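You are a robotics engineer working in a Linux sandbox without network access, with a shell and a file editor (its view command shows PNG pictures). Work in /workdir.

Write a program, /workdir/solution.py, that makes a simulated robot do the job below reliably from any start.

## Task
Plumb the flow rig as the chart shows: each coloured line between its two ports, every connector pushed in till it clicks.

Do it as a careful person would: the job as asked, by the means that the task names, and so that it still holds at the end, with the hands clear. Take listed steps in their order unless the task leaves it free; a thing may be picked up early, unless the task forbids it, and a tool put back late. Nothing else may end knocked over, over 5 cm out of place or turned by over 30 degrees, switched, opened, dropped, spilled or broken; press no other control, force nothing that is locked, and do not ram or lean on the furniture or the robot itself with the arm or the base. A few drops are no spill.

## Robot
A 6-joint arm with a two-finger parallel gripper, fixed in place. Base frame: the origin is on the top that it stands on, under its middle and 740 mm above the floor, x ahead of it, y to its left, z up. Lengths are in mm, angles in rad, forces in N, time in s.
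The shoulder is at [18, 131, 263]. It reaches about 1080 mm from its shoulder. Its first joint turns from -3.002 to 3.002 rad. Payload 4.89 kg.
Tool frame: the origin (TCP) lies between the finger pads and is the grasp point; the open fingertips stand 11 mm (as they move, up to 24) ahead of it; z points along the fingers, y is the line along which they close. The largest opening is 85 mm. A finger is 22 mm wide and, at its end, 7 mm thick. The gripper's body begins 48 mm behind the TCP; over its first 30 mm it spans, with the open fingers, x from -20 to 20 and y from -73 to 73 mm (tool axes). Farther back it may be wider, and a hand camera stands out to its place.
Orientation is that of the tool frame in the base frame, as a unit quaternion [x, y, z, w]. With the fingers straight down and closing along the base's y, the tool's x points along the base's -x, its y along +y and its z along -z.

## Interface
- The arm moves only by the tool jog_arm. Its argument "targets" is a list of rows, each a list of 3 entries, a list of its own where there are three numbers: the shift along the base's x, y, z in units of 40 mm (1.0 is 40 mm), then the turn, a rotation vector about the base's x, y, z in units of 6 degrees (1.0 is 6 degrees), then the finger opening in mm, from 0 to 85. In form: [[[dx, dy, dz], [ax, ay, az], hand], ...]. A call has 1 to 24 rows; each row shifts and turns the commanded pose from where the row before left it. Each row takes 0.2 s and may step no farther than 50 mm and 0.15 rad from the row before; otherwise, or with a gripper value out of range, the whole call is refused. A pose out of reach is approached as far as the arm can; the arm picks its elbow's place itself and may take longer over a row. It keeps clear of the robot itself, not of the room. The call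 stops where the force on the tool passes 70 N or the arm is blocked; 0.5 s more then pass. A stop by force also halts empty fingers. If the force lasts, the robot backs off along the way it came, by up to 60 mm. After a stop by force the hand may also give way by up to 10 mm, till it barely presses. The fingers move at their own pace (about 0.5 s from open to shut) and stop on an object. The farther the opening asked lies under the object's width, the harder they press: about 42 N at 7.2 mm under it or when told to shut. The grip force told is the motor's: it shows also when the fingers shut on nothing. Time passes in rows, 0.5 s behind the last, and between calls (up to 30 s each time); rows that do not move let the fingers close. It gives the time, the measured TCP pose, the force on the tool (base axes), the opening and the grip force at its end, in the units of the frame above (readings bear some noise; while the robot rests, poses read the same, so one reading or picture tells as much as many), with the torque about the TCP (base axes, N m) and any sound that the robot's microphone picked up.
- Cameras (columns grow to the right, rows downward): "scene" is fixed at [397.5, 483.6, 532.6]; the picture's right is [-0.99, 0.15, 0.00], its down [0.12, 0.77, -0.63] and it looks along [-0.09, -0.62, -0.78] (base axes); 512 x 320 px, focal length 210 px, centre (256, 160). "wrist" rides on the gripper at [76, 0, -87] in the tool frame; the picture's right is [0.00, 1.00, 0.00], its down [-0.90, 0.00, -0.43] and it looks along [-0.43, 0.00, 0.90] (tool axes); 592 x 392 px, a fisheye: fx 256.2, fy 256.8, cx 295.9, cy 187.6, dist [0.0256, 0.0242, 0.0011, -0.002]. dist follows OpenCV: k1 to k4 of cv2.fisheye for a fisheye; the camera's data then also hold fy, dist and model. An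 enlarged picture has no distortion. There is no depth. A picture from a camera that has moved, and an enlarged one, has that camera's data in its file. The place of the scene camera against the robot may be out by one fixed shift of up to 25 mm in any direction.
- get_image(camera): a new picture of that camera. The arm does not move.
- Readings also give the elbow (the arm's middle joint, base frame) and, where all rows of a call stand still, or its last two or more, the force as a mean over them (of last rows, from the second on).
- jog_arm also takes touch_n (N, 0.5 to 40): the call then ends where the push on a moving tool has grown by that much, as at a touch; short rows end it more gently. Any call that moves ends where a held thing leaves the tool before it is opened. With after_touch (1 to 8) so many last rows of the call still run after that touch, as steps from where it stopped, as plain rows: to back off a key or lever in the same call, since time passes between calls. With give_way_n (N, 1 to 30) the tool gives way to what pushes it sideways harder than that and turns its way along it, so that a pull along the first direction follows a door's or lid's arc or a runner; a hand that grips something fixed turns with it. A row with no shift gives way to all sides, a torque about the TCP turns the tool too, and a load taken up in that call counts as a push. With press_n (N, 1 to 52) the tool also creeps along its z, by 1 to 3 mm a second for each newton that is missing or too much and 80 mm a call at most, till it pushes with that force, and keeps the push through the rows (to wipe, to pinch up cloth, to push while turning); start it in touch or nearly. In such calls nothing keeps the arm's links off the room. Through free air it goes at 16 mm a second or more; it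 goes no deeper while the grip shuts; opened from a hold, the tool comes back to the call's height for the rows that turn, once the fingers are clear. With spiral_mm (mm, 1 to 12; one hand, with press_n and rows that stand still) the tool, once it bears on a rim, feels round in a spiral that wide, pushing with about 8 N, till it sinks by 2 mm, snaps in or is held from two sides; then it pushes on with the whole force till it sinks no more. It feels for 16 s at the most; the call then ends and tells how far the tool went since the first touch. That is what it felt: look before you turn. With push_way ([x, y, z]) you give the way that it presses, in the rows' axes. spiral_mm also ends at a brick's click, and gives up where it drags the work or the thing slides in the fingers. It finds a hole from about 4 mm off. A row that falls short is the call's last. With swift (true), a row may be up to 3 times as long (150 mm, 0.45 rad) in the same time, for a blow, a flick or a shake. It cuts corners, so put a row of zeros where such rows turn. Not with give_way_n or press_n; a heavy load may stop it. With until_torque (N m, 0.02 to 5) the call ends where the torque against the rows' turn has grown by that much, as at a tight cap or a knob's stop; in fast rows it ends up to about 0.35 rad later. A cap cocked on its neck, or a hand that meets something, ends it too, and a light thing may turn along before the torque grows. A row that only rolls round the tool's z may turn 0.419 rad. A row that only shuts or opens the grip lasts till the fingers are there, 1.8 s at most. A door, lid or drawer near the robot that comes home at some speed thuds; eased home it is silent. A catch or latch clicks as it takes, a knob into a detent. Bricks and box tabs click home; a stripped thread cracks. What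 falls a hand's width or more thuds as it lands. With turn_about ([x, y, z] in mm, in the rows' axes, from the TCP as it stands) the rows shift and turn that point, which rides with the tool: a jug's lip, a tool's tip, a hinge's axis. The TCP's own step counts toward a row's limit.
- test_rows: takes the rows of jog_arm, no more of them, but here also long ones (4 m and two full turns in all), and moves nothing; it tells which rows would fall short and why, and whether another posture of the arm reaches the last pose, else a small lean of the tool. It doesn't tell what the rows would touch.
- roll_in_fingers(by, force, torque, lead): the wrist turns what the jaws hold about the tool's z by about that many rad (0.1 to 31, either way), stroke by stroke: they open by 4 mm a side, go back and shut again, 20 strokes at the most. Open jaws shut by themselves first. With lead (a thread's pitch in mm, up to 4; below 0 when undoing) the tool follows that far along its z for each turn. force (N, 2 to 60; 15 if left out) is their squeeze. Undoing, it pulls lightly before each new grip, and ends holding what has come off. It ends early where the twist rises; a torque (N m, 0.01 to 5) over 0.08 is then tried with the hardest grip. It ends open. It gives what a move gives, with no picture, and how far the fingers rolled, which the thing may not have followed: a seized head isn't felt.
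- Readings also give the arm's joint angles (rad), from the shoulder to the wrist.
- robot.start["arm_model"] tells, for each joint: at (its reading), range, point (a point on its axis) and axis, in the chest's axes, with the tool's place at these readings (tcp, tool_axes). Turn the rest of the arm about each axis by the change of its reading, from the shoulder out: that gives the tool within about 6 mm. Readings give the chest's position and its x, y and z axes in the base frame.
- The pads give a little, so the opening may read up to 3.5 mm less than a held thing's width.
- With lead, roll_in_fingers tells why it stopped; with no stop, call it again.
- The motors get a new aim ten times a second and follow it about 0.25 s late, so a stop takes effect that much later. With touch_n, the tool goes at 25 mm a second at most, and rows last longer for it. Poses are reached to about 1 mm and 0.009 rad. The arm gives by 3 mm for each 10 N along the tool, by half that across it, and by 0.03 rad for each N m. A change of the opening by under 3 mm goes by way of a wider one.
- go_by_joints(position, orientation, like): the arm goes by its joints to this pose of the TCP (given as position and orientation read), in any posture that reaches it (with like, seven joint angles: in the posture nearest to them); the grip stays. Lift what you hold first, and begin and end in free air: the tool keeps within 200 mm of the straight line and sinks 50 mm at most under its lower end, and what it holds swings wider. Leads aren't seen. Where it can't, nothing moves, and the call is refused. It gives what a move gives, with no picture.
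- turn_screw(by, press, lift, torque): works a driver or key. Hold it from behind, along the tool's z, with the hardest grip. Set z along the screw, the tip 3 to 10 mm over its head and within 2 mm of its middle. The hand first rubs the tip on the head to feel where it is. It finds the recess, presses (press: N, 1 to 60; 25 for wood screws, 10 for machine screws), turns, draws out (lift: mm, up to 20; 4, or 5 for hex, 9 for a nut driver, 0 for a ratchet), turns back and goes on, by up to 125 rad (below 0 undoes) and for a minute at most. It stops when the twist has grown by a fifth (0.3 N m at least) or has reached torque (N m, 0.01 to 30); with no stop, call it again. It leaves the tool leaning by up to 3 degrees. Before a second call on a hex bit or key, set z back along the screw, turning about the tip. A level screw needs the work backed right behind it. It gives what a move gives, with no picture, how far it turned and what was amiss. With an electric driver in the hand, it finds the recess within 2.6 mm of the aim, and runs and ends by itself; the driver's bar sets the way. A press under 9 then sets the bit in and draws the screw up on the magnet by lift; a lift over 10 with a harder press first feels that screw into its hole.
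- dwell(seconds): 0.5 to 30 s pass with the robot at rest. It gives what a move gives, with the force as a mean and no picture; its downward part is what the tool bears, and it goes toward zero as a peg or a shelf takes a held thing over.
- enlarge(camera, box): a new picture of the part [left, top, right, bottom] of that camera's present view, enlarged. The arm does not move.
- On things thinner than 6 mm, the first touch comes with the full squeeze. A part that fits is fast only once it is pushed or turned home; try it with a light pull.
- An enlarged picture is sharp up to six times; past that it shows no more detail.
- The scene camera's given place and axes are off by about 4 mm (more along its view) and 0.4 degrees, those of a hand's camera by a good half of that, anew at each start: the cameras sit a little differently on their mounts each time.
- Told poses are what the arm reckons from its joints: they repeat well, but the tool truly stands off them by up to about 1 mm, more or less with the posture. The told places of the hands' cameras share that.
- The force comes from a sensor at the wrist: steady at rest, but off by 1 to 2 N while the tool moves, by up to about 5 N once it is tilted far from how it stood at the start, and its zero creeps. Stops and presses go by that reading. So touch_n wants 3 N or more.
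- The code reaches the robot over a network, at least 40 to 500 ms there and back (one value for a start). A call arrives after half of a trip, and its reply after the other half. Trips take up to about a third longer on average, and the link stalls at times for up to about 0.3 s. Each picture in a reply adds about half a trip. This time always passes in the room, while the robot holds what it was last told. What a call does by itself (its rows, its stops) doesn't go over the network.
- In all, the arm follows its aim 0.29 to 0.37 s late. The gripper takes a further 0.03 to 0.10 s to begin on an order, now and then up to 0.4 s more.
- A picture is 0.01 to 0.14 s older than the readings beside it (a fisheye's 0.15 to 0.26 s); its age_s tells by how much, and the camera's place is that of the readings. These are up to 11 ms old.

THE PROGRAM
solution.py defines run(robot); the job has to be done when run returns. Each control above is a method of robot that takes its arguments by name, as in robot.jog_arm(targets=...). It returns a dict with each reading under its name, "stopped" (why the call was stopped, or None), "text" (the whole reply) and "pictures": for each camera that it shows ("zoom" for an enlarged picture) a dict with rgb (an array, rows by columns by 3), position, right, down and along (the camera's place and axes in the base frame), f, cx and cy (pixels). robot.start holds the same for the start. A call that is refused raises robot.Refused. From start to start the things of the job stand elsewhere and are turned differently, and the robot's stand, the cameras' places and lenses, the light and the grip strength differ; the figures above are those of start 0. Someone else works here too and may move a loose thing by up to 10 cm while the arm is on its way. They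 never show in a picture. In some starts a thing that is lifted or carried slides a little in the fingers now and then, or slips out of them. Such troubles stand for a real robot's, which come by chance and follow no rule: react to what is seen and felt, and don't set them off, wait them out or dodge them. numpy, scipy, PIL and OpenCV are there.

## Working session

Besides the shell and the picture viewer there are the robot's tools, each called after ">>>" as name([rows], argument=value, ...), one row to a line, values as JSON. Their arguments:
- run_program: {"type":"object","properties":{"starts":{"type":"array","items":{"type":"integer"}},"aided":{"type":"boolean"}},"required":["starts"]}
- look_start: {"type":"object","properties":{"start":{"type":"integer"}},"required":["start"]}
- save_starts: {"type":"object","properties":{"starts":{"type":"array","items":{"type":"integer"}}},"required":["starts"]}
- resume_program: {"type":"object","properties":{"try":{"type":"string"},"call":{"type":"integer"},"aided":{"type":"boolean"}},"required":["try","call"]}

Start 0 reads:
time_s: 0.0
position: [381.4, 243.1, 309.3]
orientation: [0.0, 1.0, 0.0, 0.0]
contact_force: [0.0, 0.0, 0.0]
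ft_torque: [0.0, 0.0, 0.0]
finger_gap: 85.1
grip_force: 0.1
joint angles: [0.309, -0.216, 0.0, 2.115, 1.901, 1.571, 0.309]
elbow: [-28.9, -21.1, 678.1]
chest position: [0.0, 0.1, 262.9]
chest axes: [[1.0, 0.0, 0.0], [0.0, 1.0, 0.0], [0.0, 0.0, 1.0]]
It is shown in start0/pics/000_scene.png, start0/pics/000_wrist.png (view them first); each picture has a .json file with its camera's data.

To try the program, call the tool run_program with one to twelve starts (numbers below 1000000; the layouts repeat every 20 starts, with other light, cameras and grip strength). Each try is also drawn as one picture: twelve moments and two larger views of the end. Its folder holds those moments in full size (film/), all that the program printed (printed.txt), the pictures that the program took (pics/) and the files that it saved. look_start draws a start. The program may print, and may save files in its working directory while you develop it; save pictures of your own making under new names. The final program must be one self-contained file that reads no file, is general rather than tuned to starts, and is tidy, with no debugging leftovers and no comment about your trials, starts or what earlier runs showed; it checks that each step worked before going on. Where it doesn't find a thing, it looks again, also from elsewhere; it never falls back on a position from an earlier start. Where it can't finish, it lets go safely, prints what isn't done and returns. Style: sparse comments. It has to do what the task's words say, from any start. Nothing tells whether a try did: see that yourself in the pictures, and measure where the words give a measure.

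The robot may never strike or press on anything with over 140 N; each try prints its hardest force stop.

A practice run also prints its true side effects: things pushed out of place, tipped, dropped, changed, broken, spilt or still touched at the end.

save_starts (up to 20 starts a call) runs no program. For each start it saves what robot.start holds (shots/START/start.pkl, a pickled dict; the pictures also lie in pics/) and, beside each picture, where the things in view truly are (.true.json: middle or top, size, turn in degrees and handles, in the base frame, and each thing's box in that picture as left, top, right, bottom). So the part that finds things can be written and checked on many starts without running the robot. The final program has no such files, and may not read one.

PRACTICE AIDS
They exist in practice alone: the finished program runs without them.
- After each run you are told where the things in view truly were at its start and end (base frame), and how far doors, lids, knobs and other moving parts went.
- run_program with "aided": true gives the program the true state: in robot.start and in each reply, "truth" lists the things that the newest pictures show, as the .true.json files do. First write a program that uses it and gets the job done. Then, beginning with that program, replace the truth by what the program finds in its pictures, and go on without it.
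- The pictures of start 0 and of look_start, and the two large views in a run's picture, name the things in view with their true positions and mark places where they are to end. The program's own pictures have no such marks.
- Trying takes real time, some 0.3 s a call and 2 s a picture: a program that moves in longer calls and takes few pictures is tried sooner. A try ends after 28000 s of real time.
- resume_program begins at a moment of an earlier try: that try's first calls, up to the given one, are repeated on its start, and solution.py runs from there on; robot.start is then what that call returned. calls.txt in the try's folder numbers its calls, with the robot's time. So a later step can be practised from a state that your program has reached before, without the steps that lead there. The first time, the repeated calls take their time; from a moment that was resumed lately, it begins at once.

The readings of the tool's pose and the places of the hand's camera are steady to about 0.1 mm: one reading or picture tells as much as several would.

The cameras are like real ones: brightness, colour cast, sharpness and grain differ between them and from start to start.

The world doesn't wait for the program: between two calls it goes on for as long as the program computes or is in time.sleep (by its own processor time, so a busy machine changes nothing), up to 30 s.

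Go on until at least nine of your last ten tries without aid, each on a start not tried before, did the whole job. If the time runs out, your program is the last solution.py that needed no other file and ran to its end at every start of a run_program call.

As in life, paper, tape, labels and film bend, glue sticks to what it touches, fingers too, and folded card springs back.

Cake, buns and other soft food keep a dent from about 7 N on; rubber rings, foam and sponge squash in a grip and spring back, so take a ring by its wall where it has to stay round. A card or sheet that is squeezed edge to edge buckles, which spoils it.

```bash
cd /workdir; ls -laR . | head -50; cat start0/pics/*.json; nproc; free -g; python3 -V
```

```text
.:
total 16
drwxr-xr-x  4 agent agent 4096 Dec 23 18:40 .
drwxr-xr-x 22 root  root  4096 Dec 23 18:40 ..
drwxr-xr-x  2 agent agent 4096 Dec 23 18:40 pics
drwxr-xr-x  3 agent agent 4096 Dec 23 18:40 start0

./pics:
total 8
drwxr-xr-x 2 agent agent 4096 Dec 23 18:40 .
drwxr-xr-x 4 agent agent 4096 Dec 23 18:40 ..

./start0:
total 12
drwxr-xr-x 3 agent agent 4096 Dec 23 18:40 .
drwxr-xr-x 4 agent agent 4096 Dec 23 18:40 ..
drwxr-xr-x 2 agent agent 4096 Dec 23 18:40 pics

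./start0/pics:
total 628
drwxr-xr-x 2 agent agent   4096 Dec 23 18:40 .
drwxr-xr-x 3 agent agent   4096 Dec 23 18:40 ..
-rw-r--r-- 1 agent agent    194 Jan  1  1970 000_scene.json
-rw-r--r-- 1 agent agent 256193 Jan  1  1970 000_scene.png
-rw-r--r-- 1 agent agent    266 Jan  1  1970 000_wrist.json
-rw-r--r-- 1 agent agent 366972 Jan  1  1970 000_wrist.png
{"position": [397.5, 483.6, 532.6], "right": [-0.9887, 0.1501, 0.0], "down": [0.1166, 0.7682, -0.6295], "along": [-0.0945, -0.6223, -0.777], "f": 210.5, "cx": 256.0, "cy": 160.0, "age_s": 0.021}{"position": [305.8, 243.4, 397.1], "right": [-0.0001, 1.0, 0.001], "down": [0.9026, -0.0004, 0.4304], "along": [0.4304, 0.0009, -0.9026], "f": 256.2, "cx": 295.9, "cy": 187.6, "fy": 256.8, "dist": [0.0256, 0.0242, 0.0011, -0.002], "model": "fisheye", "age_s": 0.21}2
               total        used        free      shared  buff/cache   available
Mem:               3           0           3           0           0           3
Swap:              0           0           0
Python 3.13.15
```

View /workdir/start0/pics/000_scene.png

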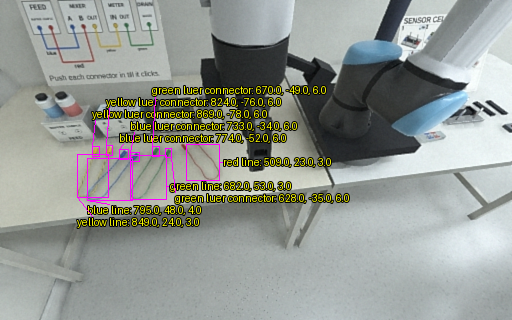

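View /workdir/start0/pics/000_wrist.png

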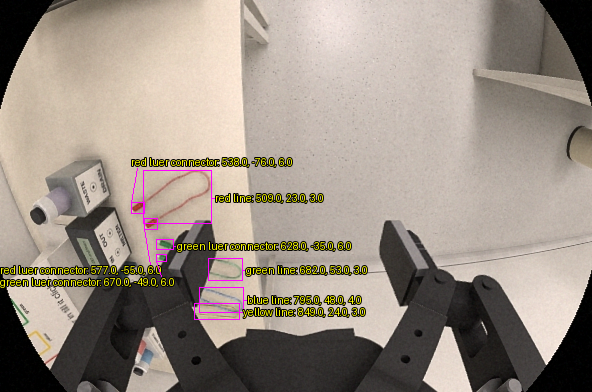

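>>> save_starts(starts=[0,1,2,3,4,5,6,7,8,9,10,11,12,13,14,15,16,17,18,19])

```text
shots/0: start.pkl, pics/000_scene.true.json, pics/000_wrist.true.json
shots/1: start.pkl, pics/000_scene.true.json, pics/000_wrist.true.json
shots/2: start.pkl, pics/000_scene.true.json, pics/000_wrist.true.json
shots/3: start.pkl, pics/000_scene.true.json, pics/000_wrist.true.json
shots/4: start.pkl, pics/000_scene.true.json, pics/000_wrist.true.json
shots/5: start.pkl, pics/000_scene.true.json, pics/000_wrist.true.json
shots/6: start.pkl, pics/000_scene.true.json, pics/000_wrist.true.json
shots/7: start.pkl, pics/000_scene.true.json, pics/000_wrist.true.json
shots/8: start.pkl, pics/000_scene.true.json, pics/000_wrist.true.json
shots/9: start.pkl, pics/000_scene.true.json, pics/000_wrist.true.json
shots/10: start.pkl, pics/000_scene.true.json, pics/000_wrist.true.json
shots/11: start.pkl, pics/000_scene.true.json, pics/000_wrist.true.json
shots/12: start.pkl, pics/000_scene.true.json, pics/000_wrist.true.json
shots/13: start.pkl, pics/000_scene.true.json, pics/000_wrist.true.json
shots/14: start.pkl, pics/000_scene.true.json, pics/000_wrist.true.json
shots/15: start.pkl, pics/000_scene.true.json, pics/000_wrist.true.json
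shots/16: start.pkl, pics/000_scene.true.json, pics/000_wrist.true.json
shots/17: start.pkl, pics/000_scene.true.json, pics/000_wrist.true.json
shots/18: start.pkl, pics/000_scene.true.json, pics/000_wrist.true.json
shots/19: start.pkl, pics/000_scene.true.json, pics/000_wrist.true.json
```

```bash
cd /workdir; ls -R shots/0; cat shots/0/pics/000_scene.true.json; echo; cat shots/0/pics/000_wrist.true.json; python3 -c "
import pickle
d=pickle.load(open('shots/0/start.pkl','rb'))
for k,v in d.items():
    if k=='pictures':
        for c,p in v.items(): print(c,{a:(b if a!='rgb' else b.shape) for a,b in p.items()})
    else: print(k,v)
"; pip list 2>/dev/null
```

```text
shots/0:
pics
start.pkl

shots/0/pics:
000_scene.json
000_scene.png
000_scene.true.json
000_wrist.json
000_wrist.png
000_wrist.true.json
{"time_s": 0.0, "things": [{"name": "blue line", "centre": [795.0, 48.0, 4.0], "corners": [[781.0, -34.0, 6.0], [835.0, 102.0, 6.0], [805.0, 111.0, 3.0], [742.0, -17.0, 6.0]], "top_z": 7.0, "box": [87, 158, 132, 200]}, {"name": "blue luer connector", "centre": [774.0, -52.0, 6.0], "size": [12.0, 12.0, 41.0], "yaw": 157.0, "tilt": 90, "foot_top_z": [-1.0, 13.0], "box": [119, 149, 128, 159]}, {"name": "blue luer connector", "centre": [733.0, -34.0, 6.0], "size": [12.0, 12.0, 41.0], "yaw": 154.0, "tilt": 90, "foot_top_z": [-1.0, 13.0], "box": [130, 152, 139, 161]}, {"name": "red line", "centre": [509.0, 23.0, 3.0], "corners": [[529.0, -59.0, 6.0], [567.0, -38.0, 6.0], [495.0, 89.0, 2.0], [466.0, 76.0, 2.0]], "top_z": 6.0, "box": [186, 144, 219, 180]}, {"name": "red luer connector", "centre": [577.0, -55.0, 6.0], "size": [12.0, 12.0, 41.0], "yaw": -151.0, "tilt": 90, "foot_top_z": [0.0, 12.0]}, {"name": "red luer connector", "centre": [538.0, -76.0, 6.0], "size": [12.0, 12.0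, 41.0], "yaw": -151.0, "tilt": 90, "foot_top_z": [0.0, 12.0]}, {"name": "yellow line", "centre": [849.0, 24.0, 3.0], "corners": [[826.0, -56.0, 6.0], [869.0, -58.0, 6.0], [867.0, 89.0, 2.0], [830.0, 88.0, 2.0]], "top_z": 6.0, "box": [77, 154, 108, 197]}, {"name": "yellow luer connector", "centre": [869.0, -78.0, 6.0], "size": [12.0, 12.0, 41.0], "yaw": 179.0, "tilt": 90, "foot_top_z": [0.0, 12.0], "box": [92, 146, 99, 156]}, {"name": "yellow luer connector", "centre": [824.0, -76.0, 6.0], "size": [12.0, 12.0, 41.0], "yaw": 176.0, "tilt": 90, "foot_top_z": [0.0, 12.0], "box": [106, 145, 112, 155]}, {"name": "green line", "centre": [682.0, 53.0, 3.0], "corners": [[676.0, -31.0, 6.0], [716.0, 114.0, 2.0], [688.0, 123.0, 2.0], [635.0, -16.0, 6.0]], "top_z": 6.0, "box": [130, 155, 166, 199]}, {"name": "green luer connector", "centre": [670.0, -49.0, 6.0], "size": [12.0, 12.0, 41.0], "yaw": 161.0, "tilt": 90, "foot_top_z": [0.0, 12.0], "box": [152, 146, 159, 156]}, {"name": "green luer connector", "centre": [628.0, -35.0, 6.0], "size": [12.0, 12.0, 41.0], "yaw": 161.0, "tilt": 90, "foot_top_z": [0.0, 12.0], "box": [165, 148, 171, 157]}]}
{"time_s": 0.0, "things": [{"name": "blue line", "centre": [795.0, 48.0, 4.0], "corners": [[781.0, -34.0, 6.0], [835.0, 102.0, 6.0], [805.0, 111.0, 3.0], [742.0, -17.0, 6.0]], "top_z": 7.0, "box": [199, 287, 243, 312]}, {"name": "blue luer connector", "centre": [774.0, -52.0, 6.0], "size": [12.0, 12.0, 41.0], "yaw": 157.0, "tilt": 90, "foot_top_z": [-1.0, 13.0]}, {"name": "blue luer connector", "centre": [733.0, -34.0, 6.0], "size": [12.0, 12.0, 41.0], "yaw": 154.0, "tilt": 90, "foot_top_z": [-1.0, 13.0]}, {"name": "red line", "centre": [509.0, 23.0, 3.0], "corners": [[529.0, -59.0, 6.0], [567.0, -38.0, 6.0], [495.0, 89.0, 2.0], [466.0, 76.0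, 2.0]], "top_z": 6.0, "box": [143, 170, 211, 223]}, {"name": "red luer connector", "centre": [577.0, -55.0, 6.0], "size": [12.0, 12.0, 41.0], "yaw": -151.0, "tilt": 90, "foot_top_z": [0.0, 12.0], "box": [144, 218, 157, 229]}, {"name": "red luer connector", "centre": [538.0, -76.0, 6.0], "size": [12.0, 12.0, 41.0], "yaw": -151.0, "tilt": 90, "foot_top_z": [0.0, 12.0], "box": [131, 202, 144, 213]}, {"name": "yellow line", "centre": [849.0, 24.0, 3.0], "corners": [[826.0, -56.0, 6.0], [869.0, -58.0, 6.0], [867.0, 89.0, 2.0], [830.0, 88.0, 2.0]], "top_z": 6.0, "box": [194, 303, 239, 319]}, {"name": "yellow luer connector", "centre": [869.0, -78.0, 6.0], "size": [12.0, 12.0, 41.0], "yaw": 179.0, "tilt": 90, "foot_top_z": [0.0, 12.0]}, {"name": "yellow luer connector", "centre": [824.0, -76.0, 6.0], "size": [12.0, 12.0, 41.0], "yaw": 176.0, "tilt": 90, "foot_top_z": [0.0, 12.0]}, {"name": "green line", "centre": [682.0, 53.0, 3.0], "corners": [[676.0, -31.0, 6.0], [716.0, 114.0, 2.0], [688.0, 123.0, 2.0], [635.0, -16.0, 6.0]], "top_z": 6.0, "box": [208, 258, 242, 280]}, {"name": "green luer connector", "centre": [670.0, -49.0, 6.0], "size": [12.0, 12.0, 41.0], "yaw": 161.0, "tilt": 90, "foot_top_z": [0.0, 12.0], "box": [156, 254, 166, 261]}, {"name": "green luer connector", "centre": [628.0, -35.0, 6.0], "size": [12.0, 12.0, 41.0], "yaw": 161.0, "tilt": 90, "foot_top_z": [0.0, 12.0], "box": [156, 239, 173, 249]}]}stopped None
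text time_s: 0.0
position: [381.4, 243.1, 309.3]
orientation: [0.0, 1.0, 0.0, 0.0]
contact_force: [0.0, 0.0, 0.0]
ft_torque: [0.0, 0.0, 0.0]
finger_gap: 85.1
grip_force: 0.1
joint angles: [0.309, -0.216, 0.0, 2.115, 1.901, 1.571, 0.309]
elbow: [-28.9, -21.1, 678.1]
chest position: [0.0, 0.1, 262.9]
chest axes: [[1.0, 0.0, 0.0], [0.0, 1.0, 0.0], [0.0, 0.0, 1.0]]
time_s 0.0
position [381.4, 243.1, 309.3]
orientation [0.0, 1.0, 0.0, 0.0]
contact_force [0.0, 0.0, 0.0]
ft_torque [0.0, 0.0, 0.0]
finger_gap 85.1
grip_force 0.1
joint angles [0.309, -0.216, 0.0, 2.115, 1.901, 1.571, 0.309]
elbow [-28.9, -21.1, 678.1]
chest position [0.0, 0.1, 262.9]
chest axes [[1.0, 0.0, 0.0], [0.0, 1.0, 0.0], [0.0, 0.0, 1.0]]
scene {'position': array([397.5, 483.6, 532.6]), 'right': array([-0.9887,  0.1501,  0.    ]), 'down': array([ 0.1166,  0.7682, -0.6295]), 'along': array([-0.0945, -0.6223, -0.777 ]), 'f': 210.5, 'cx': 256.0, 'cy': 160.0, 'age_s': 0.021, 'rgb': (320, 512, 3)}
wrist {'position': array([305.8, 243.4, 397.1]), 'right': array([-1.e-04,  1.e+00,  1.e-03]), 'down': array([ 9.026e-01, -4.000e-04,  4.304e-01]), 'along': array([ 4.304e-01,  9.000e-04, -9.026e-01]), 'f': 256.2, 'cx': 295.9, 'cy': 187.6, 'fy': 256.8, 'dist': array([ 0.0256,  0.0242,  0.0011, -0.002 ]), 'model': 'fisheye', 'age_s': 0.21, 'rgb': (392, 592, 3)}
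arm_model {'at': [0.30857, -0.2159, 0.0, 2.11586, 1.89979, 1.57062, 0.30927], 'range': [[-2.96706, 2.96706], [-1.65806, 1.95477], [0.0, 0.0], [0.03491, 2.86234], [-1.15192, 4.76475], [-2.96706, 2.96706], [-3.05433, 3.05433]], 'point': [[60.0, 0.0, 0.0], [18.1, 131.5, 0.0], [18.1, 131.5, 0.0], [-28.9, -21.0, 415.2], [324.6, 91.7, 288.5], [286.0, 212.7, 288.5], [381.3, 243.0, 188.5]], 'axis': [[0.0, 0.0, 1.0], [-0.3036, 0.9528, 0.0], [0.0, 0.0, 0.0], [-0.3036, 0.9528, 0.0], [0.3036, -0.9528, 0.0], [-0.9528, -0.3036, 0.0001], [-0.0001, 0.0001, -1.0]], 'slides': [False, False, False, False, False, False, False], 'tcp': [381.2, 243.1, 46.4], 'tool_axes': [[-1.0, 0.0007, 0.0001], [0.0007, 1.0, 0.0001], [-0.0001, 0.0001, -1.0]]}
```

```bash
cd /workdir; mkdir -p dev; cat > dev/mont.py <<'E'
import pickle, numpy as np, cv2
for cam in ['scene','wrist']:
  for g in range(0,20,10):
    ims=[]
    for s in range(g,g+10):
        d=pickle.load(open(f'shots/{s}/start.pkl','rb'))
        im=np.ascontiguousarray(d['pictures'][cam]['rgb'][:,:,::-1])
        im=cv2.resize(im,(512,int(512*im.shape[0]/im.shape[1])))
        cv2.putText(im,str(s),(5,20),0,0.7,(0,0,255),2)
        ims.append(im)
    while len(ims)<12: ims.append(ims[0]*0)
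    H=max(i.shape[0] for i in ims)
    ims=[np.pad(i,((0,H-i.shape[0]),(0,0),(0,0))) for i in ims]
    cv2.imwrite(f'dev/m_{cam}_{g}.png',np.vstack([np.hstack(ims[i:i+3]) for i in range(0,12,3)]))
for s in range(20):
    d=pickle.load(open(f'shots/{s}/start.pkl','rb'))
    p=d['pictures']['scene'];w=d['pictures']['wrist']
    print(s,d['position'],d['orientation'],p['position'],p['along'],p['f'],p['rgb'].shape,w['f'],w['rgb'].shape,w.get('model'))
E
python3 dev/mont.py
```

```text
0 [381.4, 243.1, 309.3] [0.0, 1.0, 0.0, 0.0] [397.5 483.6 532.6] [-0.0945 -0.6223 -0.777 ] 210.5 (320, 512, 3) 256.2 (392, 592, 3) fisheye
1 [349.5, 311.5, 384.8] [0.001, 1.0, 0.0, 0.0] [ 59.2 628.  542.2] [ 0.349  -0.8405 -0.4145] 262.3 (320, 512, 3) 256.2 (392, 592, 3) fisheye
2 [411.1, 318.4, 366.0] [-0.001, 1.0, 0.0, -0.001] [391.8 643.3 689. ] [-0.3135 -0.2564 -0.9143] 256.6 (320, 512, 3) 256.2 (392, 592, 3) fisheye
3 [568.5, 7.6, 352.3] [0.0, 1.0, 0.0, 0.0] [420.9 494.4 698.1] [ 0.7948 -0.2138 -0.568 ] 171.6 (320, 512, 3) 256.2 (392, 592, 3) fisheye
4 [343.1, 181.4, 388.4] [-0.001, 1.0, 0.0, 0.001] [383.3 639.8 535.5] [-0.6346 -0.3882 -0.6682] 171.6 (320, 512, 3) 256.2 (392, 592, 3) fisheye
5 [6.9, 452.6, 374.9] [0.0, 1.0, 0.0, 0.0] [386.9 649.4 690.3] [-0.5001 -0.0224 -0.8657] 236.0 (320, 512, 3) 256.2 (392, 592, 3) fisheye
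6 [320.0, -319.1, 308.1] [0.0, 1.0, 0.0, 0.0] [217.2 627.4 539.9] [-0.1074 -0.8586 -0.5012] 211.9 (320, 512, 3) 256.2 (392, 592, 3) fisheye
7 [-158.2, 424.5, 318.5] [0.0, 1.0, 0.0, 0.0] [387.5 494.7 690.6] [-0.475  -0.2018 -0.8565] 219.8 (320, 512, 3) 256.2 (392, 592, 3) fisheye
8 [72.4, 586.9, 363.9] [0.0, 1.0, 0.0, 0.0] [389.4 642.5 690.2] [-0.4006 -0.2876 -0.87  ] 234.0 (320, 512, 3) 256.2 (392, 592, 3) fisheye
9 [323.8, 295.9, 305.0] [0.004, 1.0, 0.0, -0.003] [ 62.5 493.6 530.8] [ 0.4793 -0.2427 -0.8434] 171.6 (320, 512, 3) 256.2 (392, 592, 3) fisheye
10 [394.2, 283.1, 382.3] [0.0, 1.0, 0.0, 0.0] [402.7 477.3 540.2] [ 0.1033 -0.865  -0.4911] 264.5 (320, 512, 3) 256.2 (392, 592, 3) fisheye
11 [349.2, 259.6, 286.6] [-0.001, 1.0, 0.0, 0.0] [ 57.7 645.  688.4] [ 0.2962 -0.1918 -0.9357] 202.6 (320, 512, 3) 256.2 (392, 592, 3) fisheye
12 [436.6, -376.9, 381.5] [-0.001, 1.0, -0.001, 0.0] [ 69.5 634.2 545.4] [ 0.7436 -0.6023 -0.2903] 200.6 (320, 512, 3) 256.2 (392, 592, 3) fisheye
13 [583.2, -235.0, 367.4] [0.0, 1.0, 0.0, 0.0] [ 53.3 474.2 549.4] [ 0.1266 -0.9825 -0.1368] 171.6 (320, 512, 3) 256.2 (392, 592, 3) fisheye
14 [154.4, 410.1, 354.4] [0.0, 1.0, 0.0, 0.0] [ 62.4 639.5 532.5] [ 0.4731 -0.3981 -0.7859] 212.7 (320, 512, 3) 256.2 (392, 592, 3) fisheye
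15 [-122.5, 465.7, 313.4] [0.0, 1.0, 0.0, 0.0] [213.6 639.6 689.8] [-0.2447 -0.3973 -0.8845] 221.7 (320, 512, 3) 256.2 (392, 592, 3) fisheye
16 [450.8, 321.1, 339.6] [0.0, 1.0, 0.001, -0.001] [ 69.6 651.1 535.7] [ 0.7493  0.0434 -0.6608] 201.3 (320, 512, 3) 256.2 (392, 592, 3) fisheye
17 [49.6, 615.8, 386.8] [0.001, 1.0, -0.001, -0.001] [224.3 637.1 690.6] [ 0.165  -0.4925 -0.8545] 192.9 (320, 512, 3) 256.2 (392, 592, 3) fisheye
18 [376.5, -216.5, 291.4] [0.0, 1.0, 0.0, 0.0] [238.  633.2 703.8] [ 0.6848 -0.6382 -0.3519] 196.5 (320, 512, 3) 256.2 (392, 592, 3) fisheye
19 [-200.9, 474.6, 354.4] [0.0, 1.0, -0.001, 0.0] [210.6 645.3 689. ] [-0.3569 -0.1793 -0.9168] 180.2 (320, 512, 3) 256.2 (392, 592, 3) fisheye
```

View /workdir/dev/m_scene_0.png

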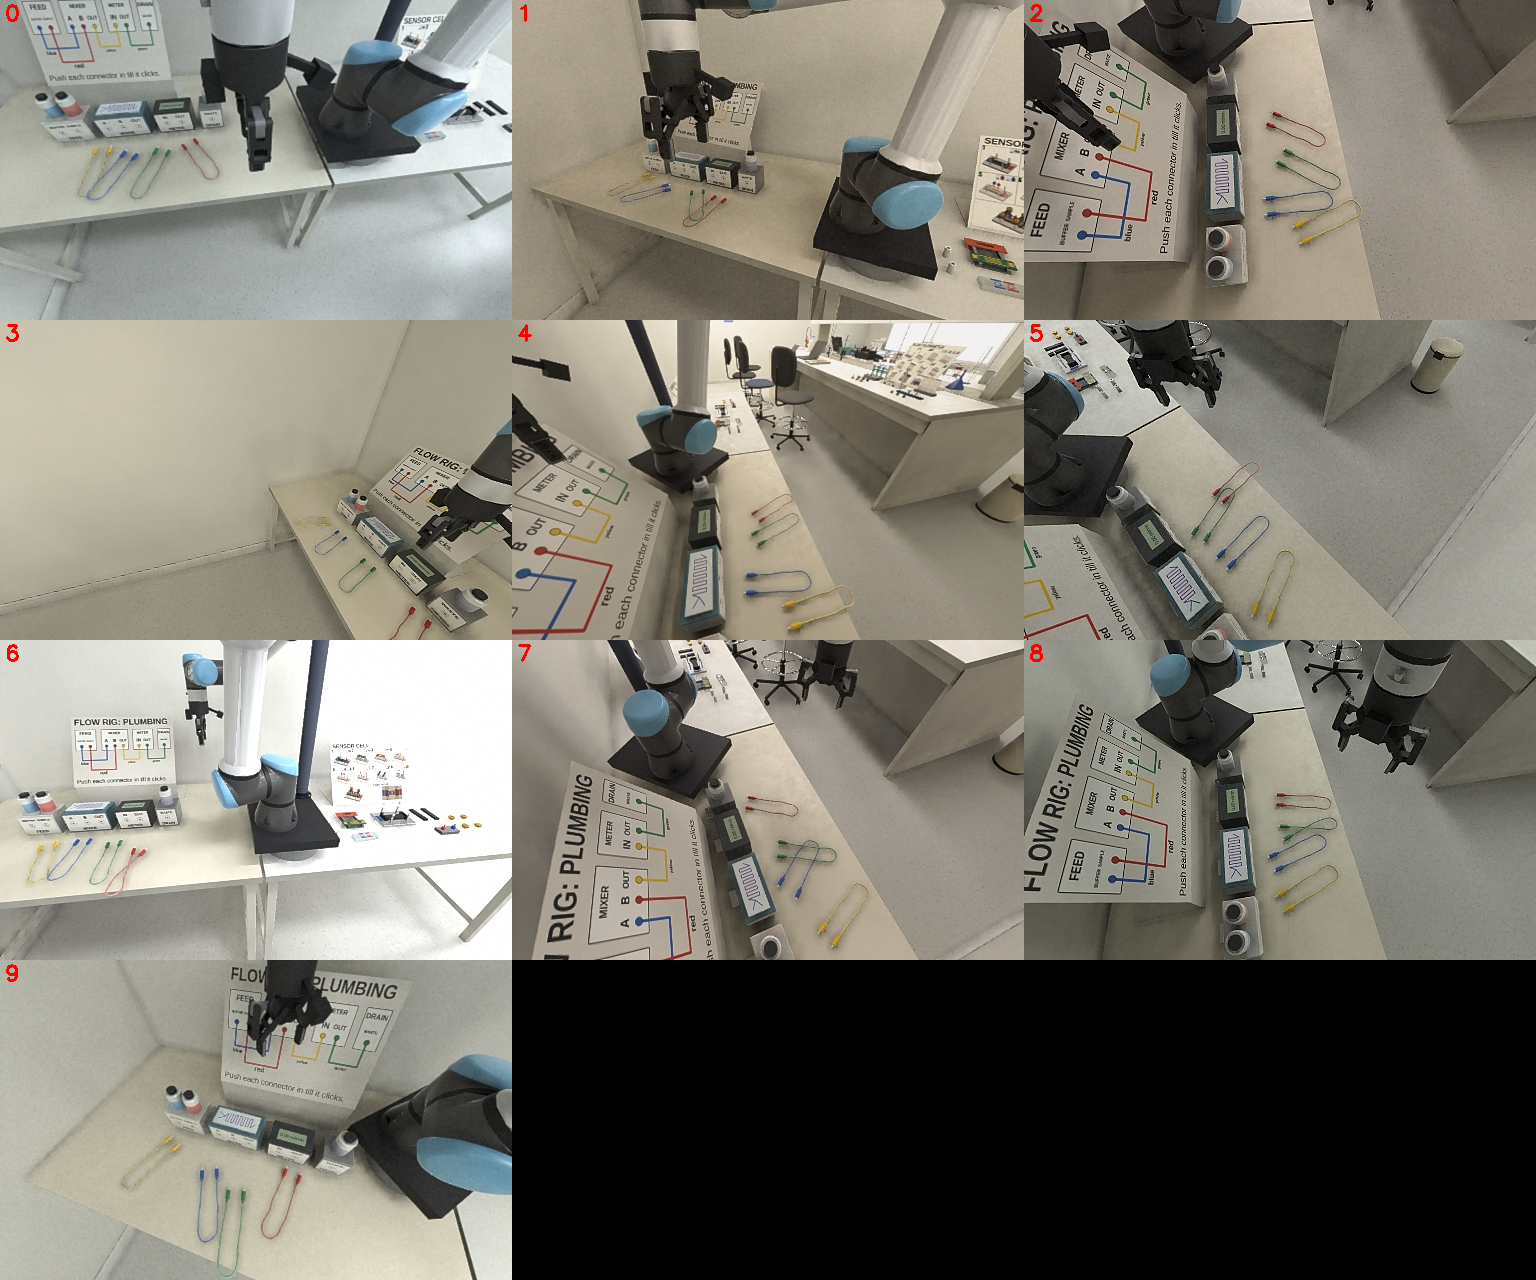

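View /workdir/dev/m_scene_10.png

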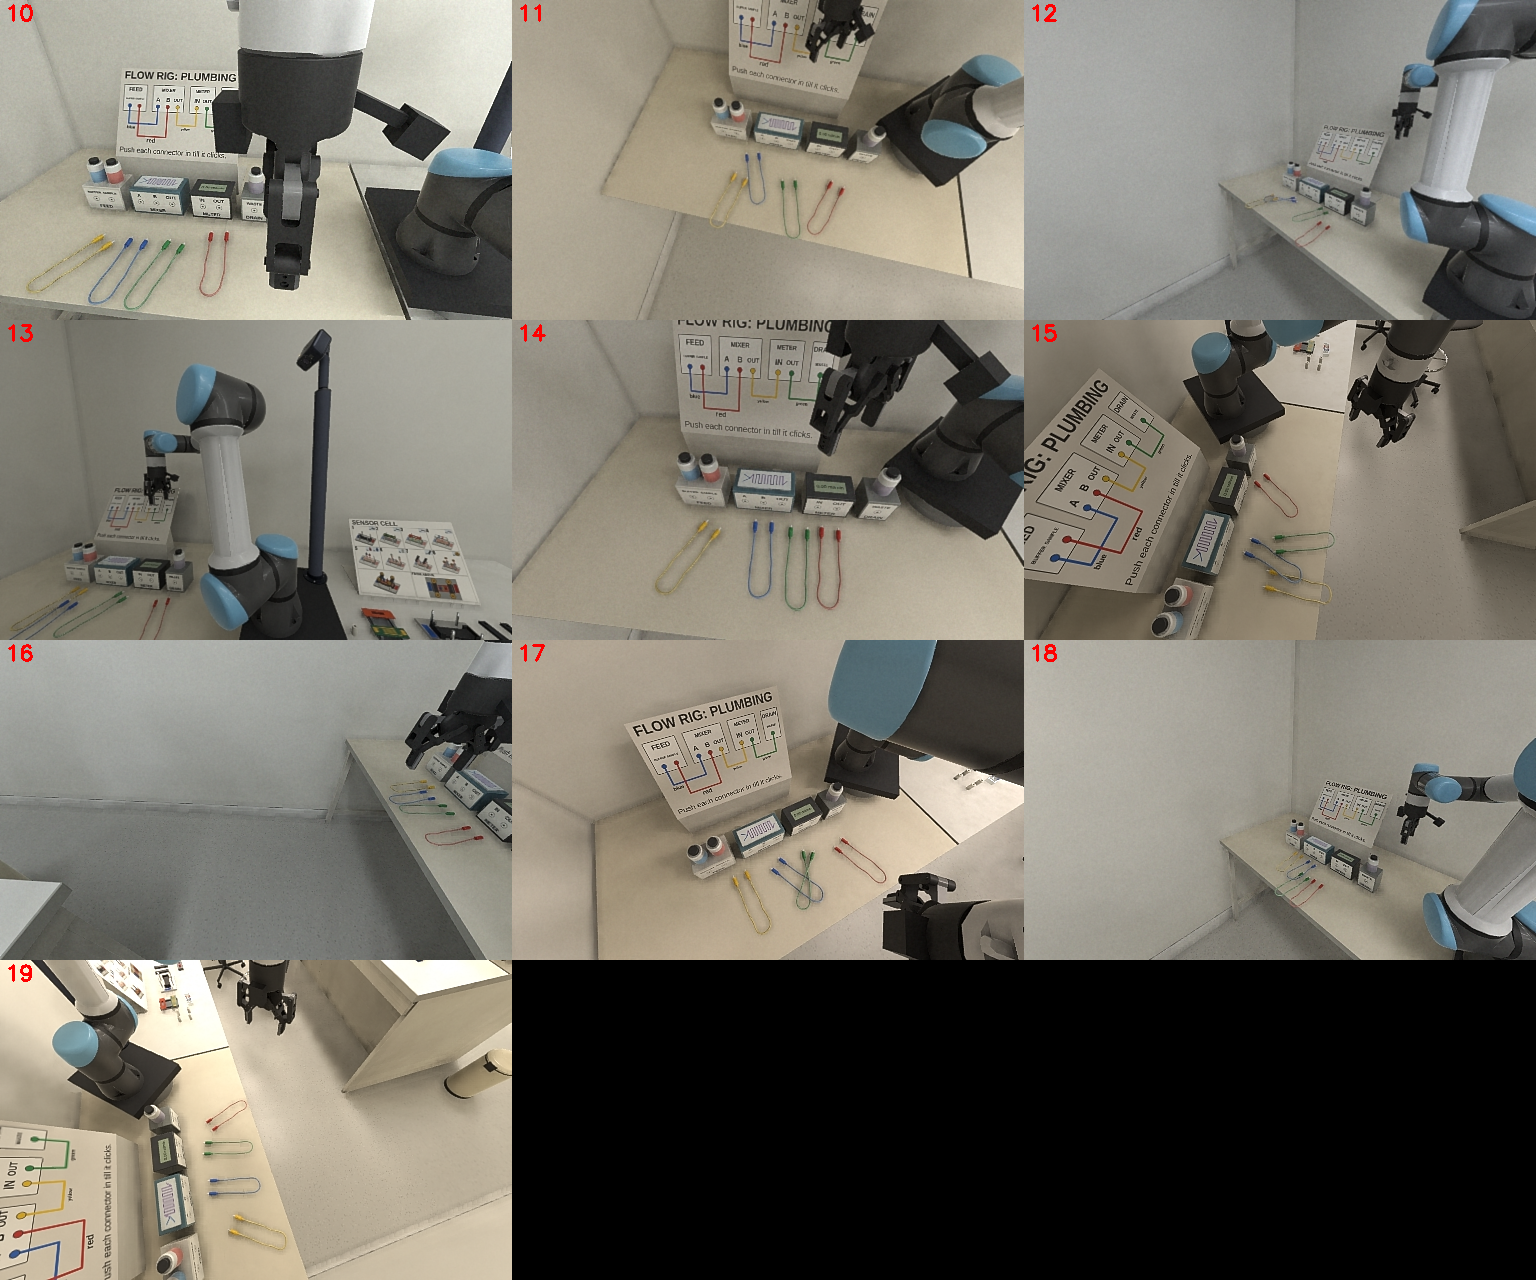

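View /workdir/dev/m_wrist_0.png

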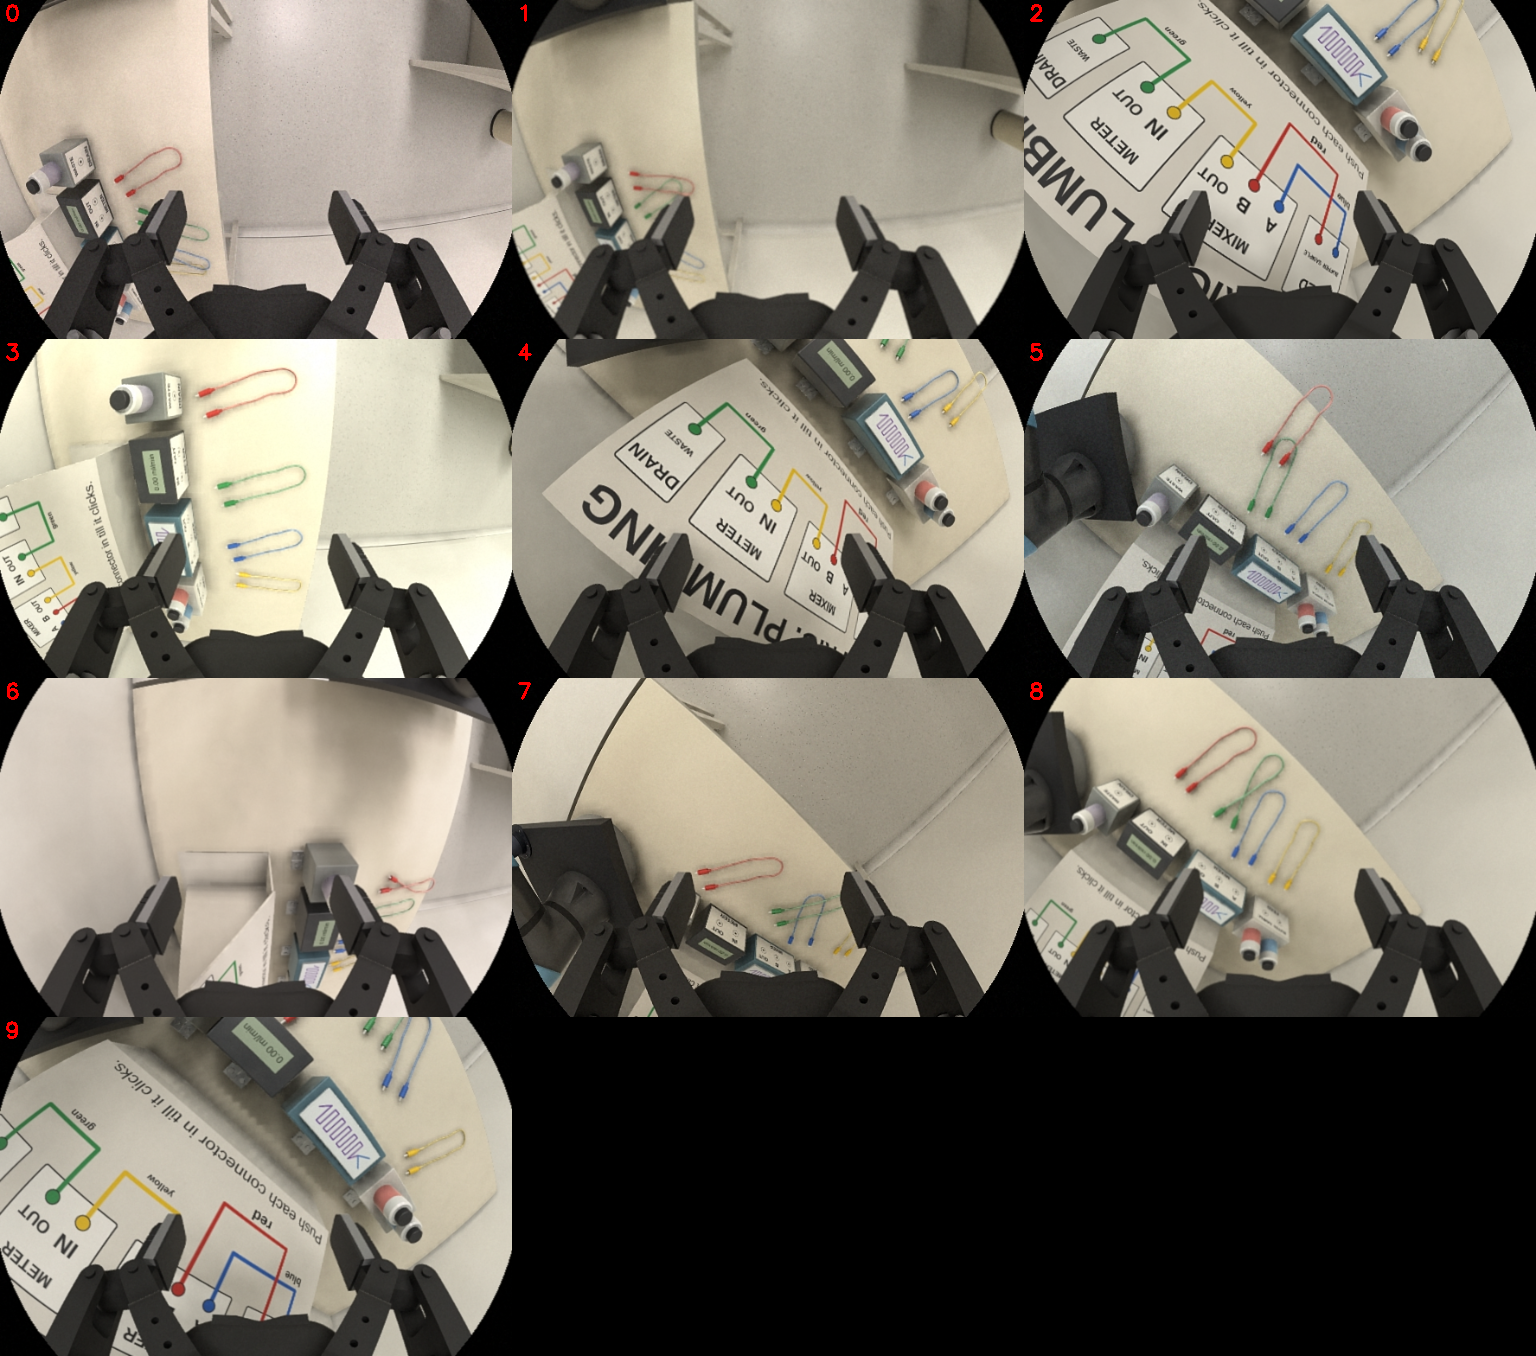

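```bash
cd /workdir; python3 - <<'E'
import json
for s in range(20):
    th={}
    for c in ['scene','wrist']:
        for t in json.load(open(f'shots/{s}/pics/000_{c}.true.json'))['things']:
            th[(t['name'],tuple(t['centre']))]=t
    print('start',s, set(k[0] for k in th if 'line' not in k[0] and 'luer' not in k[0]))
    for col in ['red','green','blue','yellow']:
        print('   ',col,[(t['centre'],t.get('yaw'),t.get('tilt')) for k,t in th.items() if k[0].startswith(col+' luer')])
E
```

```text
start 0 set()
    red [([577.0, -55.0, 6.0], -151.0, 90), ([538.0, -76.0, 6.0], -151.0, 90)]
    green [([670.0, -49.0, 6.0], 161.0, 90), ([628.0, -35.0, 6.0], 161.0, 90)]
    blue [([774.0, -52.0, 6.0], 157.0, 90), ([733.0, -34.0, 6.0], 154.0, 90)]
    yellow [([869.0, -78.0, 6.0], 179.0, 90), ([824.0, -76.0, 6.0], 176.0, 90)]
start 1 set()
    red [([575.0, -54.0, 6.0], 178.0, 88), ([529.0, -52.0, 6.0], 173.0, 90)]
    green [([674.0, -50.0, 6.0], -147.0, 90), ([638.0, -75.0, 6.0], -146.0, 90)]
    blue []
    yellow []
start 2 {'plumbing chart'}
    red [([87.0, 375.0, 6.0], -166.0, 90), ([45.0, 365.0, 6.0], -166.0, 90)]
    green [([168.0, 482.0, 6.0], -170.0, 90), ([124.0, 474.0, 6.0], -170.0, 90)]
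    blue [([296.0, 554.0, 6.0], -134.0, 90), ([265.0, 522.0, 6.0], -134.0, 90)]
    yellow [([292.0, 665.0, 6.0], -117.0, 90), ([272.0, 626.0, 6.0], -117.0, 90)]
start 3 set()
    red [([514.0, -79.0, 6.0], -162.0, 90), ([472.0, -92.0, 6.0], -162.0, 90)]
    green [([707.0, -53.0, 6.0], -164.0, 90), ([664.0, -65.0, 6.0], -164.0, 90)]
    blue [([865.0, -39.0, 6.0], -164.0, 90), ([823.0, -52.0, 6.0], -164.0, 90)]
    yellow [([964.0, -38.0, 6.0], 168.0, 90), ([921.0, -29.0, 6.0], 168.0, 90)]
start 4 {'plumbing chart'}
    red [([59.0, 421.0, 6.0], -109.0, 90), ([45.0, 380.0, 6.0], -109.0, 90)]
    green [([136.0, 469.0, 6.0], -117.0, 90), ([116.0, 429.0, 6.0], -117.0, 90)]
    blue [([268.0, 521.0, 6.0], -145.0, 90), ([232.0, 496.0, 6.0], -145.0, 90)]
    yellow [([269.0, 653.0, 6.0], -134.0, 90), ([239.0, 621.0, 6.0], -134.0, 90)]
start 5 set()
    red [([52.0, 461.0, 6.0], -127.0, 88), ([26.0, 425.0, 6.0], -126.0, 90)]
    green [([178.0, 425.0, 6.0], -113.0, 90), ([161.0, 385.0, 6.0], -113.0, 90)]
    blue [([252.0, 509.0, 6.0], -129.0, 90), ([224.0, 475.0, 6.0], -129.0, 90)]
    yellow [([375.0, 628.0, 6.0], -112.0, 90), ([358.0, 587.0, 6.0], -112.0, 90)]
start 6 {'plumbing chart'}
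    red [([566.0, 1.0, 6.0], 6.0, 90), ([531.0, 14.0, 7.0], -29.0, 95)]
    green []
    blue [([791.0, -71.0, 6.0], -179.0, 90), ([747.0, -72.0, 6.0], -179.0, 90)]
    yellow [([900.0, -53.0, 6.0], -158.0, 90), ([859.0, -69.0, 6.0], -158.0, 90)]
start 7 set()
    red [([78.0, 292.0, 6.0], -166.0, 90), ([35.0, 282.0, 6.0], -166.0, 90)]
    green [([195.0, 460.0, 6.0], -159.0, 88), ([150.0, 447.0, 6.0], -169.0, 88)]
    blue [([277.0, 547.0, 6.0], -95.0, 90), ([265.0, 489.0, 6.0], -100.0, 90)]
    yellow [([348.0, 676.0, 6.0], -112.0, 90), ([332.0, 635.0, 6.0], -112.0, 90)]
start 8 set()
    red [([91.0, 401.0, 6.0], -148.0, 90), ([59.0, 380.0, 6.0], -147.0, 90)]
    green [([173.0, 489.0, 7.0], 66.0, 94), ([148.0, 457.0, 6.0], 33.0, 90)]
    blue [([266.0, 524.0, 6.0], -119.0, 90), ([245.0, 485.0, 6.0], -119.0, 90)]
    yellow [([337.0, 607.0, 6.0], -115.0, 90), ([318.0, 568.0, 6.0], -115.0, 90)]
start 9 {'plumbing chart'}
    red [([138.0, 351.0, 6.0], -144.0, 90), ([103.0, 325.0, 6.0], -144.0, 90)]
    green [([159.0, 528.0, 6.0], -122.0, 90), ([136.0, 491.0, 6.0], -122.0, 90)]
    blue [([246.0, 577.0, 6.0], -111.0, 90), ([231.0, 536.0, 6.0], -111.0, 90)]
    yellow [([410.0, 644.0, 6.0], -157.0, 90), ([369.0, 627.0, 6.0], -157.0, 90)]
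start 10 set()
    red [([588.0, -62.0, 6.0], -173.0, 90), ([544.0, -68.0, 6.0], -173.0, 90)]
    green [([699.0, -19.0, 6.0], 169.0, 90), ([656.0, -11.0, 6.0], 169.0, 90)]
    blue [([803.0, -16.0, 6.0], 178.0, 90), ([759.0, -14.0, 6.0], 178.0, 90)]
    yellow [([893.0, -20.0, 6.0], 151.0, 90), ([855.0, 2.0, 6.0], 151.0, 90)]
start 11 {'plumbing chart'}
    red [([70.0, 375.0, 6.0], -154.0, 90), ([30.0, 356.0, 6.0], -154.0, 90)]
    green [([159.0, 511.0, 6.0], -121.0, 90), ([137.0, 473.0, 6.0], -121.0, 90)]
    blue [([312.0, 563.0, 6.0], -115.0, 90), ([293.0, 524.0, 6.0], -115.0, 90)]
    yellow [([275.0, 638.0, 6.0], -149.0, 90), ([238.0, 616.0, 6.0], -149.0, 90)]
start 12 {'plumbing chart'}
    red [([579.0, -1.0, 6.0], -175.0, 90), ([536.0, -5.0, 6.0], -175.0, 90)]
    green []
    blue []
    yellow []
start 13 {'plumbing chart'}
    red [([516.0, -75.0, 6.0], -161.0, 90), ([474.0, -90.0, 6.0], -161.0, 90)]
    green [([695.0, -97.0, 6.0], 152.0, 90), ([656.0, -76.0, 6.0], 152.0, 90)]
    blue [([861.0, -33.0, 6.0], 176.0, 90), ([818.0, -29.0, 6.0], 176.0, 90)]
    yellow [([900.0, -100.0, 6.0], 173.0, 90), ([857.0, -94.0, 6.0], 173.0, 90)]
start 14 {'plumbing chart'}
    red [([144.0, 373.0, 6.0], -140.0, 90), ([110.0, 344.0, 6.0], -140.0, 90)]
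    green [([197.0, 436.0, 6.0], -138.0, 90), ([164.0, 406.0, 6.0], -138.0, 90)]
    blue [([269.0, 498.0, 6.0], -132.0, 90), ([240.0, 465.0, 6.0], -132.0, 90)]
    yellow [([359.0, 605.0, 6.0], -161.0, 90), ([317.0, 591.0, 6.0], -161.0, 90)]
start 15 set()
    red [([106.0, 305.0, 6.0], -169.0, 90), ([63.0, 296.0, 6.0], -169.0, 90)]
    green [([161.0, 542.0, 6.0], -116.0, 90), ([141.0, 503.0, 6.0], -116.0, 90)]
    blue [([245.0, 500.0, 6.0], -145.0, 90), ([209.0, 475.0, 6.0], -145.0, 90)]
    yellow [([238.0, 612.0, 6.0], -136.0, 90), ([207.0, 581.0, 6.0], -136.0, 90)]
start 16 set()
    red [([597.0, -58.0, 6.0], -166.0, 90), ([554.0, -68.0, 6.0], -166.0, 90)]
    green [([712.0, -49.0, 6.0], -180.0, 90), ([668.0, -49.0, 6.0], -180.0, 90)]
    blue [([754.0, -30.0, 6.0], -166.0, 90)]
    yellow []
start 17 set()
    red [([41.0, 366.0, 6.0], -114.0, 90), ([24.0, 326.0, 6.0], -114.0, 90)]
    green [([154.0, 423.0, 7.0], 26.0, 93), ([124.0, 417.0, 6.0], -5.0, 89)]
    blue [([233.0, 510.0, 6.0], -108.0, 90), ([220.0, 468.0, 6.0], -108.0, 90)]
    yellow [([349.0, 582.0, 6.0], -133.0, 90), ([319.0, 550.0, 6.0], -133.0, 90)]
start 18 {'plumbing chart'}
    red []
    green []
    blue [([775.0, -92.0, 6.0], 172.0, 90), ([731.0, -86.0, 6.0], 172.0, 90)]
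    yellow [([877.0, -98.0, 6.0], -176.0, 90), ([833.0, -101.0, 6.0], -176.0, 90)]
start 19 set()
    red [([34.0, 381.0, 6.0], -113.0, 90), ([17.0, 341.0, 6.0], -113.0, 90)]
    green [([135.0, 411.0, 6.0], -151.0, 90), ([96.0, 390.0, 6.0], -151.0, 90)]
    blue [([246.0, 507.0, 6.0], -150.0, 90), ([208.0, 485.0, 6.0], -150.0, 90)]
    yellow [([313.0, 631.0, 6.0], -171.0, 90), ([269.0, 624.0, 6.0], -171.0, 90)]
```

>>> look_start(start=10)

```text
time_s: 0.0
position: [394.2, 283.1, 382.3]
orientation: [0.0, 1.0, 0.0, 0.0]
contact_force: [0.0, 0.0, 0.0]
ft_torque: [0.0, 0.0, 0.0]
finger_gap: 85.0
grip_force: 0.0
joint angles: [0.393, -0.168, 0.0, 1.885, 1.719, 1.569, 0.391]
elbow: [-7.9, -21.1, 682.0]
chest position: [0.2, -0.0, 262.9]
chest axes: [[1.0, -0.0004, 0.0], [0.0004, 1.0, 0.0], [0.0, 0.0, 1.0]]
pictures: runs/002_start10/pics/000_scene.png, runs/002_start10/pics/000_wrist.png
```

```bash
cd /workdir; python3 - <<'E'
import json
for s in range(20):
    th={}
    for c in ['scene','wrist']:
        for t in json.load(open(f'shots/{s}/pics/000_{c}.true.json'))['things']:
            if 'chart' in t['name']: print(s,t)
import pickle,cv2,numpy as np
ims=[]
for s,box in [(10,(60,60,300,320)),(6,(0,60,240,320)),(14,(130,0,430,300))]:
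    d=pickle.load(open(f'shots/{s}/start.pkl','rb'))
    im=d['pictures']['scene']['rgb'][box[1]:box[3],box[0]:box[2],::-1]
    ims.append(cv2.resize(im,(int(800*im.shape[1]/im.shape[0]),800),interpolation=cv2.INTER_CUBIC))
cv2.imwrite('dev/a.png',np.hstack(ims))
E
```

```text
2 {'name': 'plumbing chart', 'centre': [427.0, 261.0, 193.0], 'size': [420.0, 193.0, 385.0], 'yaw': -137.0, 'tilt': 0, 'foot_top_z': [0.0, 385.0], 'box': [0, 6, 175, 269]}
2 {'name': 'plumbing chart', 'centre': [427.0, 261.0, 193.0], 'size': [420.0, 193.0, 385.0], 'yaw': -137.0, 'tilt': 0, 'foot_top_z': [0.0, 385.0], 'box': [-3, -23, 386, 356]}
4 {'name': 'plumbing chart', 'centre': [419.0, 228.0, 193.0], 'size': [420.0, 193.0, 385.0], 'yaw': -136.0, 'tilt': 0, 'foot_top_z': [0.0, 385.0], 'box': [0, 103, 168, 320]}
4 {'name': 'plumbing chart', 'centre': [419.0, 228.0, 193.0], 'size': [420.0, 193.0, 385.0], 'yaw': -136.0, 'tilt': 0, 'foot_top_z': [0.0, 385.0], 'box': [48, 33, 429, 361]}
6 {'name': 'plumbing chart', 'centre': [666.0, -387.0, 193.0], 'size': [420.0, 193.0, 385.0], 'yaw': 179.0, 'tilt': 0, 'foot_top_z': [0.0, 385.0], 'box': [70, 76, 187, 168]}
6 {'name': 'plumbing chart', 'centre': [666.0, -387.0, 193.0], 'size': [420.0, 193.0, 385.0], 'yaw': 179.0, 'tilt': 0, 'foot_top_z': [0.0, 385.0], 'box': [190, 200, 319, 376]}
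9 {'name': 'plumbing chart', 'centre': [392.0, 192.0, 193.0], 'size': [420.0, 193.0, 385.0], 'yaw': -133.0, 'tilt': 0, 'foot_top_z': [0.0, 385.0], 'box': [221, 1, 414, 170]}
9 {'name': 'plumbing chart', 'centre': [392.0, 192.0, 193.0], 'size': [420.0, 193.0, 385.0], 'yaw': -133.0, 'tilt': 0, 'foot_top_z': [0.0, 385.0], 'box': [-2, 8, 369, 474]}
11 {'name': 'plumbing chart', 'centre': [479.0, 257.0, 193.0], 'size': [420.0, 193.0, 385.0], 'yaw': -138.0, 'tilt': 0, 'foot_top_z': [0.0, 385.0], 'box': [217, 0, 376, 119]}
11 {'name': 'plumbing chart', 'centre': [479.0, 257.0, 193.0], 'size': [420.0, 193.0, 385.0], 'yaw': -138.0, 'tilt': 0, 'foot_top_z': [0.0, 385.0], 'box': [-9, 64, 408, 467]}
12 {'name': 'plumbing chart', 'centre': [723.0, -382.0, 193.0], 'size': [420.0, 193.0, 385.0], 'yaw': -180.0, 'tilt': 0, 'foot_top_z': [0.0, 385.0], 'box': [283, 124, 366, 203]}
12 {'name': 'plumbing chart', 'centre': [723.0, -382.0, 193.0], 'size': [420.0, 193.0, 385.0], 'yaw': -180.0, 'tilt': 0, 'foot_top_z': [0.0, 385.0], 'box': [194, 153, 358, 361]}
13 {'name': 'plumbing chart', 'centre': [817.0, -384.0, 193.0], 'size': [420.0, 193.0, 385.0], 'yaw': 179.0, 'tilt': 0, 'foot_top_z': [0.0, 385.0], 'box': [94, 166, 188, 244]}
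13 {'name': 'plumbing chart', 'centre': [817.0, -384.0, 193.0], 'size': [420.0, 193.0, 385.0], 'yaw': 179.0, 'tilt': 0, 'foot_top_z': [0.0, 385.0], 'box': [-1, 129, 278, 440]}
14 {'name': 'plumbing chart', 'centre': [512.0, 300.0, 193.0], 'size': [420.0, 193.0, 385.0], 'yaw': -137.0, 'tilt': 0, 'foot_top_z': [0.0, 385.0], 'box': [160, 0, 328, 153]}
14 {'name': 'plumbing chart', 'centre': [512.0, 300.0, 193.0], 'size': [420.0, 193.0, 385.0], 'yaw': -137.0, 'tilt': 0, 'foot_top_z': [0.0, 385.0], 'box': [84, 191, 347, 450]}
18 {'name': 'plumbing chart', 'centre': [738.0, -394.0, 193.0], 'size': [420.0, 193.0, 385.0], 'yaw': 178.0, 'tilt': 0, 'foot_top_z': [0.0, 385.0], 'box': [284, 139, 369, 225]}
18 {'name': 'plumbing chart', 'centre': [738.0, -394.0, 193.0], 'size': [420.0, 193.0, 385.0], 'yaw': 178.0, 'tilt': 0, 'foot_top_z': [0.0, 385.0], 'box': [67, 205, 272, 466]}
```

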